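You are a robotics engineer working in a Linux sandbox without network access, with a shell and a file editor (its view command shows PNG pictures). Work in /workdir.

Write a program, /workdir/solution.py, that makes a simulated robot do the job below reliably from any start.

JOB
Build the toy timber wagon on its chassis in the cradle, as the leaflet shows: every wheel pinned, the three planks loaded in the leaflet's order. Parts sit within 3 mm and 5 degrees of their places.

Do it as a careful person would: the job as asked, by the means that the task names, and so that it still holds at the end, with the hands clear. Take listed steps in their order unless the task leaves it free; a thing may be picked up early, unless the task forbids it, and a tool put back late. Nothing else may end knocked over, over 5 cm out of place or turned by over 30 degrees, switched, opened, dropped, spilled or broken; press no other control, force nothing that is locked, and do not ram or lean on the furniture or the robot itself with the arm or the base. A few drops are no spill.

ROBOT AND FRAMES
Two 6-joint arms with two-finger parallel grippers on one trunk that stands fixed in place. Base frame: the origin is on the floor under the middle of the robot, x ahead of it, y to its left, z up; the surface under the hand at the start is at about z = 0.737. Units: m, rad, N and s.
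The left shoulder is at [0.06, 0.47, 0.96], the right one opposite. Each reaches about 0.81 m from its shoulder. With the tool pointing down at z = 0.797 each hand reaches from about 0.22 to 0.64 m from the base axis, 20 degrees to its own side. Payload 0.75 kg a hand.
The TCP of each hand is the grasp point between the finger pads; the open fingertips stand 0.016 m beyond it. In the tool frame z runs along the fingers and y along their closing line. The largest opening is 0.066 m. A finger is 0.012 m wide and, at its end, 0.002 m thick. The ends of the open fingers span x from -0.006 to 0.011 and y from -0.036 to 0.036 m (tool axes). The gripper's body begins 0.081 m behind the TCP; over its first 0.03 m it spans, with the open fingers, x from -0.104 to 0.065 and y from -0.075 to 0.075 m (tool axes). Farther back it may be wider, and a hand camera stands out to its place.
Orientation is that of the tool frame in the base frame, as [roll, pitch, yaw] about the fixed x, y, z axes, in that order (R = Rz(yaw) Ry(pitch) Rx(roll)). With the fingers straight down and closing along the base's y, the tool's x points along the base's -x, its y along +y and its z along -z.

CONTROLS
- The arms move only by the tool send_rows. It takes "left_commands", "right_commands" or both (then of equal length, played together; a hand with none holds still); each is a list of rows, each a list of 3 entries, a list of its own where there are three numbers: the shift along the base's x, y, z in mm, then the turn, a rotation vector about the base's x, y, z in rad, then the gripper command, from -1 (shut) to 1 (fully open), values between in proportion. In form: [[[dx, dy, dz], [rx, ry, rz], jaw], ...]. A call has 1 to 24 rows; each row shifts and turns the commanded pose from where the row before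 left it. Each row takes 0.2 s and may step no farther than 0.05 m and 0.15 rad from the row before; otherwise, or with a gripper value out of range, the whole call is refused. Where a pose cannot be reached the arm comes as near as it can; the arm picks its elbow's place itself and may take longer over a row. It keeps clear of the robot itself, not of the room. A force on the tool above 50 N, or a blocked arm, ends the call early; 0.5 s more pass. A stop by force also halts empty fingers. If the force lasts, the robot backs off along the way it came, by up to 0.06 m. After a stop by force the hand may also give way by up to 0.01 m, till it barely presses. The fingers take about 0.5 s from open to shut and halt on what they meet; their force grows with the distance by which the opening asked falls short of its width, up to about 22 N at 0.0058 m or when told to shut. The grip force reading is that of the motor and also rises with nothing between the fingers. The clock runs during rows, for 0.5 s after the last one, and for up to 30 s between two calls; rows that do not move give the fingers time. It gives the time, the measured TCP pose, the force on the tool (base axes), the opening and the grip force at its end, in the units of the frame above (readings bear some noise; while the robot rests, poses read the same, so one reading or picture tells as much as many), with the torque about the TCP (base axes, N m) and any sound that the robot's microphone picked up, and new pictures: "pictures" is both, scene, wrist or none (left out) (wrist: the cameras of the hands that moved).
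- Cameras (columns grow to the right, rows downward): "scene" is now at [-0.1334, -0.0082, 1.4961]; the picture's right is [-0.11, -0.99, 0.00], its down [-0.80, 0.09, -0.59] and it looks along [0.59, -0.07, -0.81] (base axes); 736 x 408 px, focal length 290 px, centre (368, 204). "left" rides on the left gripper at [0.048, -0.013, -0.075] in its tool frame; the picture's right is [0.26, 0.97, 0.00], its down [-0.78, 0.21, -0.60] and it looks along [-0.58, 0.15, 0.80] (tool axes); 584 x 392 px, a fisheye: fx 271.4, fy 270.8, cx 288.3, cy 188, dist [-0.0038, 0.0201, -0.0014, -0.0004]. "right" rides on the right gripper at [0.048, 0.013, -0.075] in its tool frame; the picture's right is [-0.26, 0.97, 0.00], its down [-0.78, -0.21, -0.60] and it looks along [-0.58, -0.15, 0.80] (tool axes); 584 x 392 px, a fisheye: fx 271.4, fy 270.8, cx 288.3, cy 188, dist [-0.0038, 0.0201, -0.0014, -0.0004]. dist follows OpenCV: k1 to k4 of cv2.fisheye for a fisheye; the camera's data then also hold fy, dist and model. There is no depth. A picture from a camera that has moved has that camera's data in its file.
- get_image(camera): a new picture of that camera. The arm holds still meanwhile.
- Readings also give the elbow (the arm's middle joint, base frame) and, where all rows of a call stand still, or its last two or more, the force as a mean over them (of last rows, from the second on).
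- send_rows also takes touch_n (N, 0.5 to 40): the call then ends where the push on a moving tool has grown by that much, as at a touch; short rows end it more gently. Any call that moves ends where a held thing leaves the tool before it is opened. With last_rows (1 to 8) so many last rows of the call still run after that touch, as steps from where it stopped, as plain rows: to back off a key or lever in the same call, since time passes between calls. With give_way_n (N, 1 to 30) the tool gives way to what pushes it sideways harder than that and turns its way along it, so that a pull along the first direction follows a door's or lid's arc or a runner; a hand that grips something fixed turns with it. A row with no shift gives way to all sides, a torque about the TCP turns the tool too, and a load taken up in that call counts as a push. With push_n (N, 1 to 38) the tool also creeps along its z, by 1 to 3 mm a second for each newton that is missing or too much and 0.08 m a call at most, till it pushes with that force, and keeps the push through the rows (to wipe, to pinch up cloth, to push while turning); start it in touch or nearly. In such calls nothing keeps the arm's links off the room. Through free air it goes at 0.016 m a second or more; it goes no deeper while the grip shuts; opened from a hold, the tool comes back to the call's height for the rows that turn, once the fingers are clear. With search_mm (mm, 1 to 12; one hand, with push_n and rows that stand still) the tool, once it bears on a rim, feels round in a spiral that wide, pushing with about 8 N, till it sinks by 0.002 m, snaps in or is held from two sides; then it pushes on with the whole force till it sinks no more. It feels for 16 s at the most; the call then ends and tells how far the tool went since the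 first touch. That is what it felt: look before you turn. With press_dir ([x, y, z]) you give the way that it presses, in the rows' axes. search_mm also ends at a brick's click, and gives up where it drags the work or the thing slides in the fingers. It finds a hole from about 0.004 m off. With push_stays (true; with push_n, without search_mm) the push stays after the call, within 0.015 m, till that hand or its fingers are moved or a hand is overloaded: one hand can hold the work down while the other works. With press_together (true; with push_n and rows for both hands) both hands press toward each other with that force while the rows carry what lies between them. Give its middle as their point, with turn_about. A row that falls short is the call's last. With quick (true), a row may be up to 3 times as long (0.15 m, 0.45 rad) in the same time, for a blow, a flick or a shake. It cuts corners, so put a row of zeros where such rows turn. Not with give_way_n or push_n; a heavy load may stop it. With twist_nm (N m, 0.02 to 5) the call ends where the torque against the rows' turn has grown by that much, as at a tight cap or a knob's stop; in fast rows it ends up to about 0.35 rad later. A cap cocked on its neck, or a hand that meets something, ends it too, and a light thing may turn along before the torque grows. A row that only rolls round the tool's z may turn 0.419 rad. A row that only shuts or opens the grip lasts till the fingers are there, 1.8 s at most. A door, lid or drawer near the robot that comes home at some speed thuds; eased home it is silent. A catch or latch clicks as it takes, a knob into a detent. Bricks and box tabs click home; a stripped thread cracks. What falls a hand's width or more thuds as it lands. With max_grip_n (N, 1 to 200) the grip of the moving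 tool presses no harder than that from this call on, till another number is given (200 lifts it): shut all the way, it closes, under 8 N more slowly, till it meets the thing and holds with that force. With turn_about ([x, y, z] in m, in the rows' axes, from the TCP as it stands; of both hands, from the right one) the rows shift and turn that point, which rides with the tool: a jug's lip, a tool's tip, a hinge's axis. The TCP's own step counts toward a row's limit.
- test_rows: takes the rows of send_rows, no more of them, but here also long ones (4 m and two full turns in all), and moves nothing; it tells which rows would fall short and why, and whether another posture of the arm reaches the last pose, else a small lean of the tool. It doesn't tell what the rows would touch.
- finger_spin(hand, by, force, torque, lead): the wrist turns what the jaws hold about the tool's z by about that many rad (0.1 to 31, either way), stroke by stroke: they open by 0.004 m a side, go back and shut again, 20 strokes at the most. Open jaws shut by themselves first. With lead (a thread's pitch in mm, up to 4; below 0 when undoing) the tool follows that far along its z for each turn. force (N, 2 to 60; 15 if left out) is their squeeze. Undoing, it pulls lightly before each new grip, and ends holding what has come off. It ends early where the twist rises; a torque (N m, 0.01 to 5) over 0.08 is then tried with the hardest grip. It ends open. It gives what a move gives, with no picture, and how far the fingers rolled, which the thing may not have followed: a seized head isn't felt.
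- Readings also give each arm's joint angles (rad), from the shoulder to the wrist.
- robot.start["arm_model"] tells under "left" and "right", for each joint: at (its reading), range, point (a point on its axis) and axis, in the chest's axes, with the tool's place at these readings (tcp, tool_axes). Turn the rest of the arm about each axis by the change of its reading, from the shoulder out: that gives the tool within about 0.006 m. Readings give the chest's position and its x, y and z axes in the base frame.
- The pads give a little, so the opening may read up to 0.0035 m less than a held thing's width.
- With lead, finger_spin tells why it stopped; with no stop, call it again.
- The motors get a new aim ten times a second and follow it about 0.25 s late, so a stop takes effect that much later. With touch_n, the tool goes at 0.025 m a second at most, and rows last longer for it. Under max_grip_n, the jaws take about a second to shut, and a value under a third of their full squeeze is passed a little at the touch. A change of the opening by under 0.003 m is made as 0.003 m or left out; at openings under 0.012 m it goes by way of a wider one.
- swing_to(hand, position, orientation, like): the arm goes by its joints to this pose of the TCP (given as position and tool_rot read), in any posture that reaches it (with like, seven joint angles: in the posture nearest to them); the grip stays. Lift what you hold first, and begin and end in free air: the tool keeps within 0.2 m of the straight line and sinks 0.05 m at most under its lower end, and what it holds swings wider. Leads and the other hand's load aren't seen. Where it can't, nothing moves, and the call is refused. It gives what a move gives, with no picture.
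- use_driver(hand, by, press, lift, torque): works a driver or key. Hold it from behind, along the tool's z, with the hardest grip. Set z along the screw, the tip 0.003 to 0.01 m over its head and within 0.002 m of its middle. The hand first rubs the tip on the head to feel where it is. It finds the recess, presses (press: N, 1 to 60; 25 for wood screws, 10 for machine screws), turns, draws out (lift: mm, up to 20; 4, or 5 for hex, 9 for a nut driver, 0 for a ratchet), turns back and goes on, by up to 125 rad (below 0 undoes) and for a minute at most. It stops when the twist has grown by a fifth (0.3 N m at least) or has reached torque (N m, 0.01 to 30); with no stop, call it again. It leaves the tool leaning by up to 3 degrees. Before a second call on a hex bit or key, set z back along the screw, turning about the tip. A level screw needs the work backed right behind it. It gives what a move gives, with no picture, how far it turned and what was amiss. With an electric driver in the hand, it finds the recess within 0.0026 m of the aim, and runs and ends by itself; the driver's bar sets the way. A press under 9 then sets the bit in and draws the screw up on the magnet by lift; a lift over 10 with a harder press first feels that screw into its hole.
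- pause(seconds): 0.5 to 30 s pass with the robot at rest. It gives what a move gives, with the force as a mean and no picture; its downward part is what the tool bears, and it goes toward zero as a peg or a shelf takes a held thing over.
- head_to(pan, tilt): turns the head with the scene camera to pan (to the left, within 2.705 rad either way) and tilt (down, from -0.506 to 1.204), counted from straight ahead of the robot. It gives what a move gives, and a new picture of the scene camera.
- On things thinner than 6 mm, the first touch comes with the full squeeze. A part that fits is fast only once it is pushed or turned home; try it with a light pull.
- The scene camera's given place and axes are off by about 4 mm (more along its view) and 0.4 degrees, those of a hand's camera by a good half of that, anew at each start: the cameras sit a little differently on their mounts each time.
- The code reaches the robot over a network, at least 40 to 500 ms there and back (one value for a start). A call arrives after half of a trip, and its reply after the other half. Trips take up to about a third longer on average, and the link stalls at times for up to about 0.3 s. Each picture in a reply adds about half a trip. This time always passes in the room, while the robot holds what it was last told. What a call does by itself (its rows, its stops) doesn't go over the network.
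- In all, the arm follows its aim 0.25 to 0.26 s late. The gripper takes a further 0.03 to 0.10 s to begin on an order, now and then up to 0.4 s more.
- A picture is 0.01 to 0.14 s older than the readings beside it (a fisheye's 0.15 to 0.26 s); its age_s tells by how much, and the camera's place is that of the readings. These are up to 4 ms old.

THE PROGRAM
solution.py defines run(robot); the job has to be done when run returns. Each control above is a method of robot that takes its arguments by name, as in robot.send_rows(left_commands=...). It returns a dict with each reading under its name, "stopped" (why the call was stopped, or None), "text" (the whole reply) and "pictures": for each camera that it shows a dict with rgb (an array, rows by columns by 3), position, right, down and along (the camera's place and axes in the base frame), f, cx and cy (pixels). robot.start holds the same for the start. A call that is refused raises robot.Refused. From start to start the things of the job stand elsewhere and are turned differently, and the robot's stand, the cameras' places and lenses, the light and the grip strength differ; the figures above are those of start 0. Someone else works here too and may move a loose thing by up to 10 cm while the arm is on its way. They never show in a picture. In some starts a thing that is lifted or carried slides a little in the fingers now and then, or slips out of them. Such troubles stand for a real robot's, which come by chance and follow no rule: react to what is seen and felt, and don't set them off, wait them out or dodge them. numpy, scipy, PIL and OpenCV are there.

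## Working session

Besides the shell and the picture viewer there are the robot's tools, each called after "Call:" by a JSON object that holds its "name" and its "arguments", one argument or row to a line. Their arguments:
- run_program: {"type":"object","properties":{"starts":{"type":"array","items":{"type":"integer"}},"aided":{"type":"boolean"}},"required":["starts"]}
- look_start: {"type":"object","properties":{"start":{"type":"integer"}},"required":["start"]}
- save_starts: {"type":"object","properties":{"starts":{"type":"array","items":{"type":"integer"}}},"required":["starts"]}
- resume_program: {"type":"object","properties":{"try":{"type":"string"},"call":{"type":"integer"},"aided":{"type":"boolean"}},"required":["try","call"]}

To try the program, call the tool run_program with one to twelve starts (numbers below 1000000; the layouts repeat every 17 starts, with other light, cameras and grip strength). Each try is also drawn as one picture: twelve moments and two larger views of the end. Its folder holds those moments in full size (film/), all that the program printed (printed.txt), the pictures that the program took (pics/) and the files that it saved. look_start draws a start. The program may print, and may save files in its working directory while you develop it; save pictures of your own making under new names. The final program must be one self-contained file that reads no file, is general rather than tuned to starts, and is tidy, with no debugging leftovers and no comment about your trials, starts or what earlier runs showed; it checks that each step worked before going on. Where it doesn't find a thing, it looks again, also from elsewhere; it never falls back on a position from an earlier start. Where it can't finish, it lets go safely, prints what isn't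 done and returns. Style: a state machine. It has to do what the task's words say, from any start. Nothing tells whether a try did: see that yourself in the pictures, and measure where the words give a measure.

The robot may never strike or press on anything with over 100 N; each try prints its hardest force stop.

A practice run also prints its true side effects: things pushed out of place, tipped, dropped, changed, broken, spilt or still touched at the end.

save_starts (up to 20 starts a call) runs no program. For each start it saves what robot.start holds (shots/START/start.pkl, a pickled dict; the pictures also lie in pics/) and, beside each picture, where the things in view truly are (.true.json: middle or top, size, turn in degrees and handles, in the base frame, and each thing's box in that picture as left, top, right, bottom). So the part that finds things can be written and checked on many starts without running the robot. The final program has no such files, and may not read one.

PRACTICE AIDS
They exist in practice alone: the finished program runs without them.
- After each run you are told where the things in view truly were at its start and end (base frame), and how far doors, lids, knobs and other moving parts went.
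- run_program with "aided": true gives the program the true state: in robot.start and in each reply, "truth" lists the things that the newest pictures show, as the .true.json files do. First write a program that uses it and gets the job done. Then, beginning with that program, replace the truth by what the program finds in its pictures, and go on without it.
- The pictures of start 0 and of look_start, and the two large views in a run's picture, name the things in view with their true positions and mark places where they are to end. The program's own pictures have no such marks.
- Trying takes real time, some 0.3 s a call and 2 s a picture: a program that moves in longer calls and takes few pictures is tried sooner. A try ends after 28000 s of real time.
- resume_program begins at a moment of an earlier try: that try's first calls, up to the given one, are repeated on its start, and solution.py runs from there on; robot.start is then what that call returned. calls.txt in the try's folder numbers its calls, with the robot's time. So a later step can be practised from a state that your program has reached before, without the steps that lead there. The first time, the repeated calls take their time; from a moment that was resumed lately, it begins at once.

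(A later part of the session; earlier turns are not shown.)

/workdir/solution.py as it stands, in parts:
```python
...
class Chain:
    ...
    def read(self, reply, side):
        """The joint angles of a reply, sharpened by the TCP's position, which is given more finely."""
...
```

View /workdir/v/a.png

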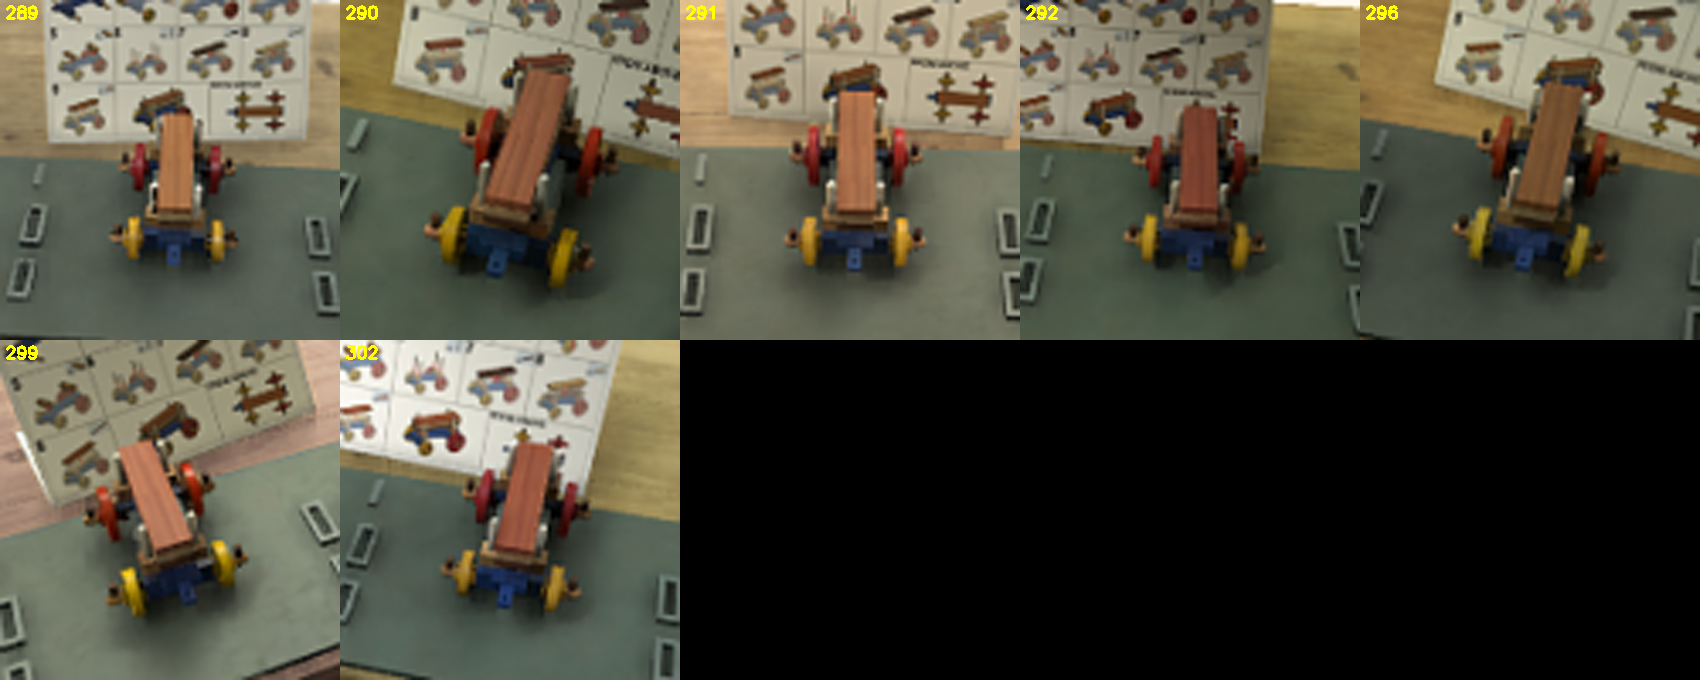

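View /workdir/v/b.png

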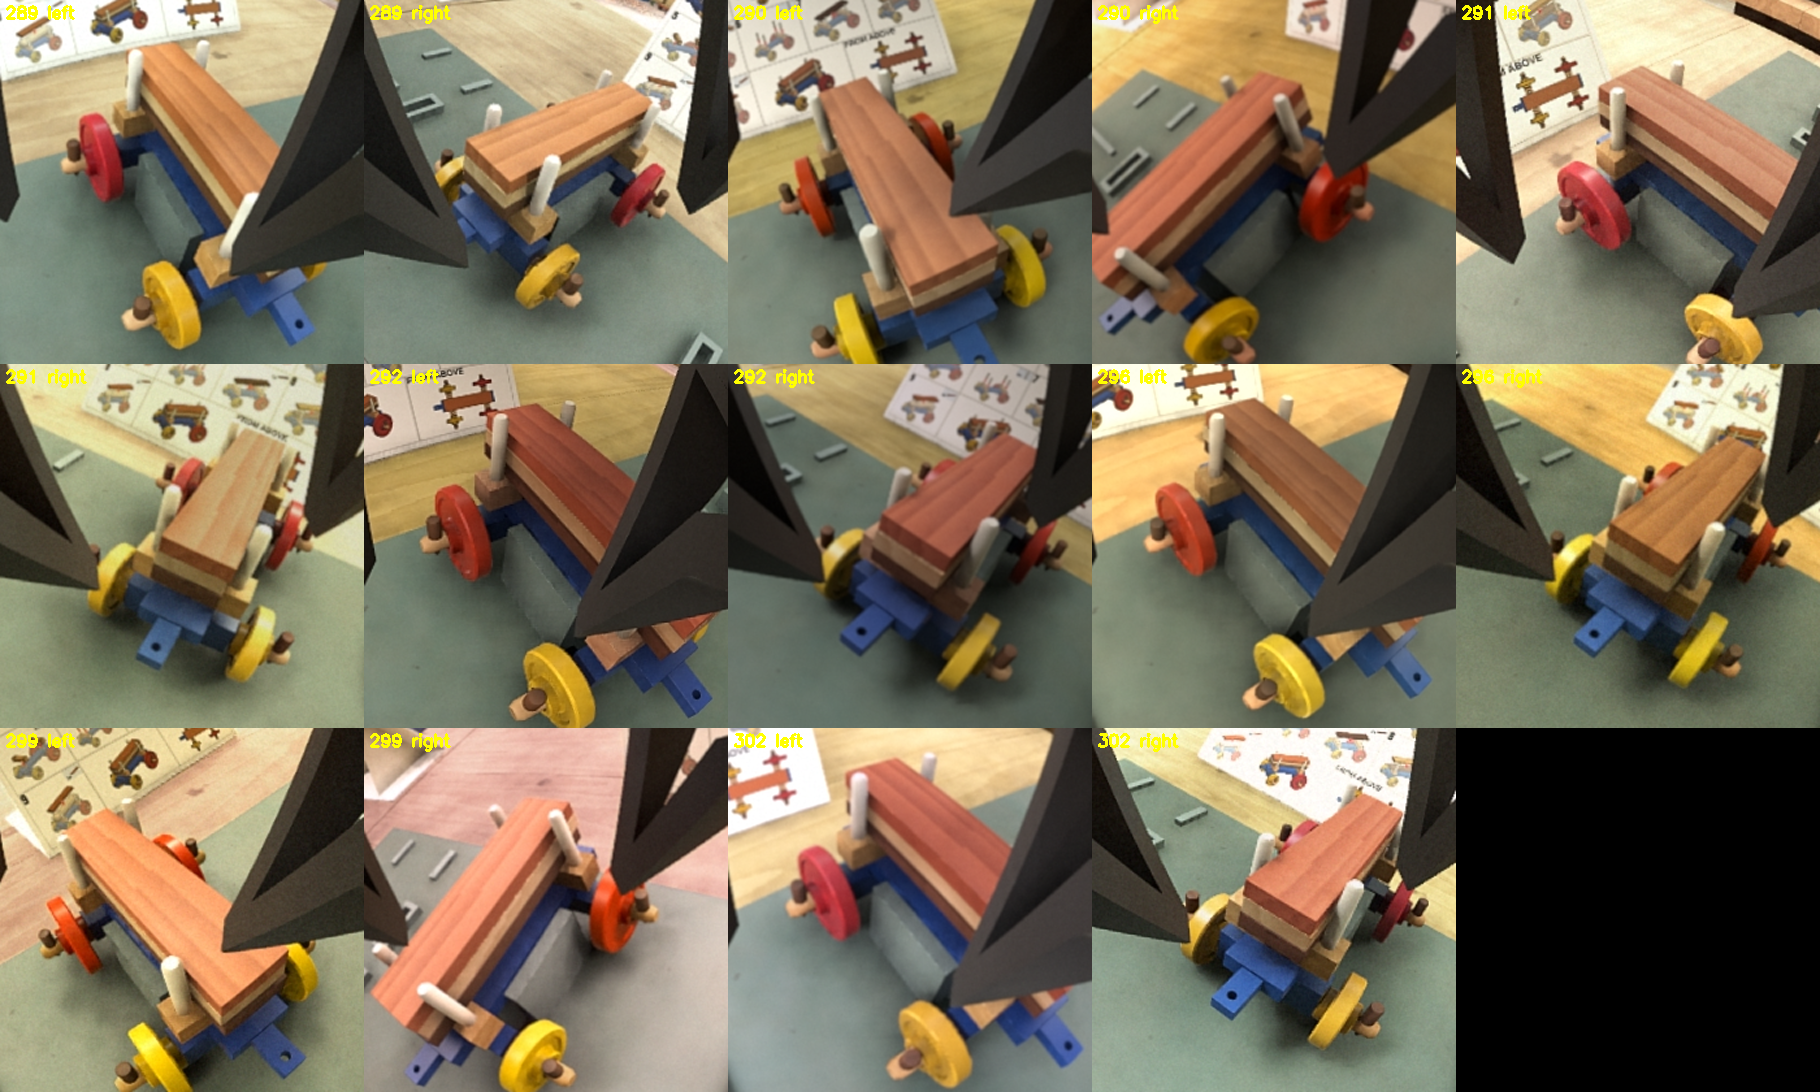

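```bash
cd /workdir && for d in runs/044_* runs/045_*; do cmp -s $d/solution.py solution.py && echo "same $(basename $d): $(tail -1 $d/printed.txt)" || echo "DIFFERENT $d"; done; python -c "import ast;ast.parse(open('solution.py').read());print('parses')"; cat runs/04[45]_*/printed.txt | grep Setback | sort | uniq -c
```

```text
same 044_start276: The wagon is built.
same 044_start277: The wagon is built.
same 044_start278: The wagon is built.
same 044_start280: The wagon is built.
same 044_start281: The wagon is built.
same 044_start283: The wagon is built.
same 044_start284: The wagon is built.
same 044_start286: The wagon is built.
same 044_start287: The wagon is built.
same 044_start288: The wagon is built.
same 045_start289: The wagon is built.
same 045_start290: The wagon is built.
same 045_start291: The wagon is built.
same 045_start292: The wagon is built.
same 045_start296: The wagon is built.
same 045_start299: The wagon is built.
same 045_start302: The wagon is built.
parses
      1 Setback: stopped in row 4 (left hand): the held thing left the tool; the commanded pose is now the measured one
      1 Setback: stopped in row 7 (left hand): the held thing left the tool; the commanded pose is now the measured one
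      1 Setback: the dark plank is not home
      6 Setback: the fingers are held up over the linchpin
      2 Setback: the fingers did not close on the linchpin
      1 Setback: the linchpin does not show in the fingers
      2 Setback: the linchpin is not where it was
      1 Setback: the rear left stake is stuck on its way
```

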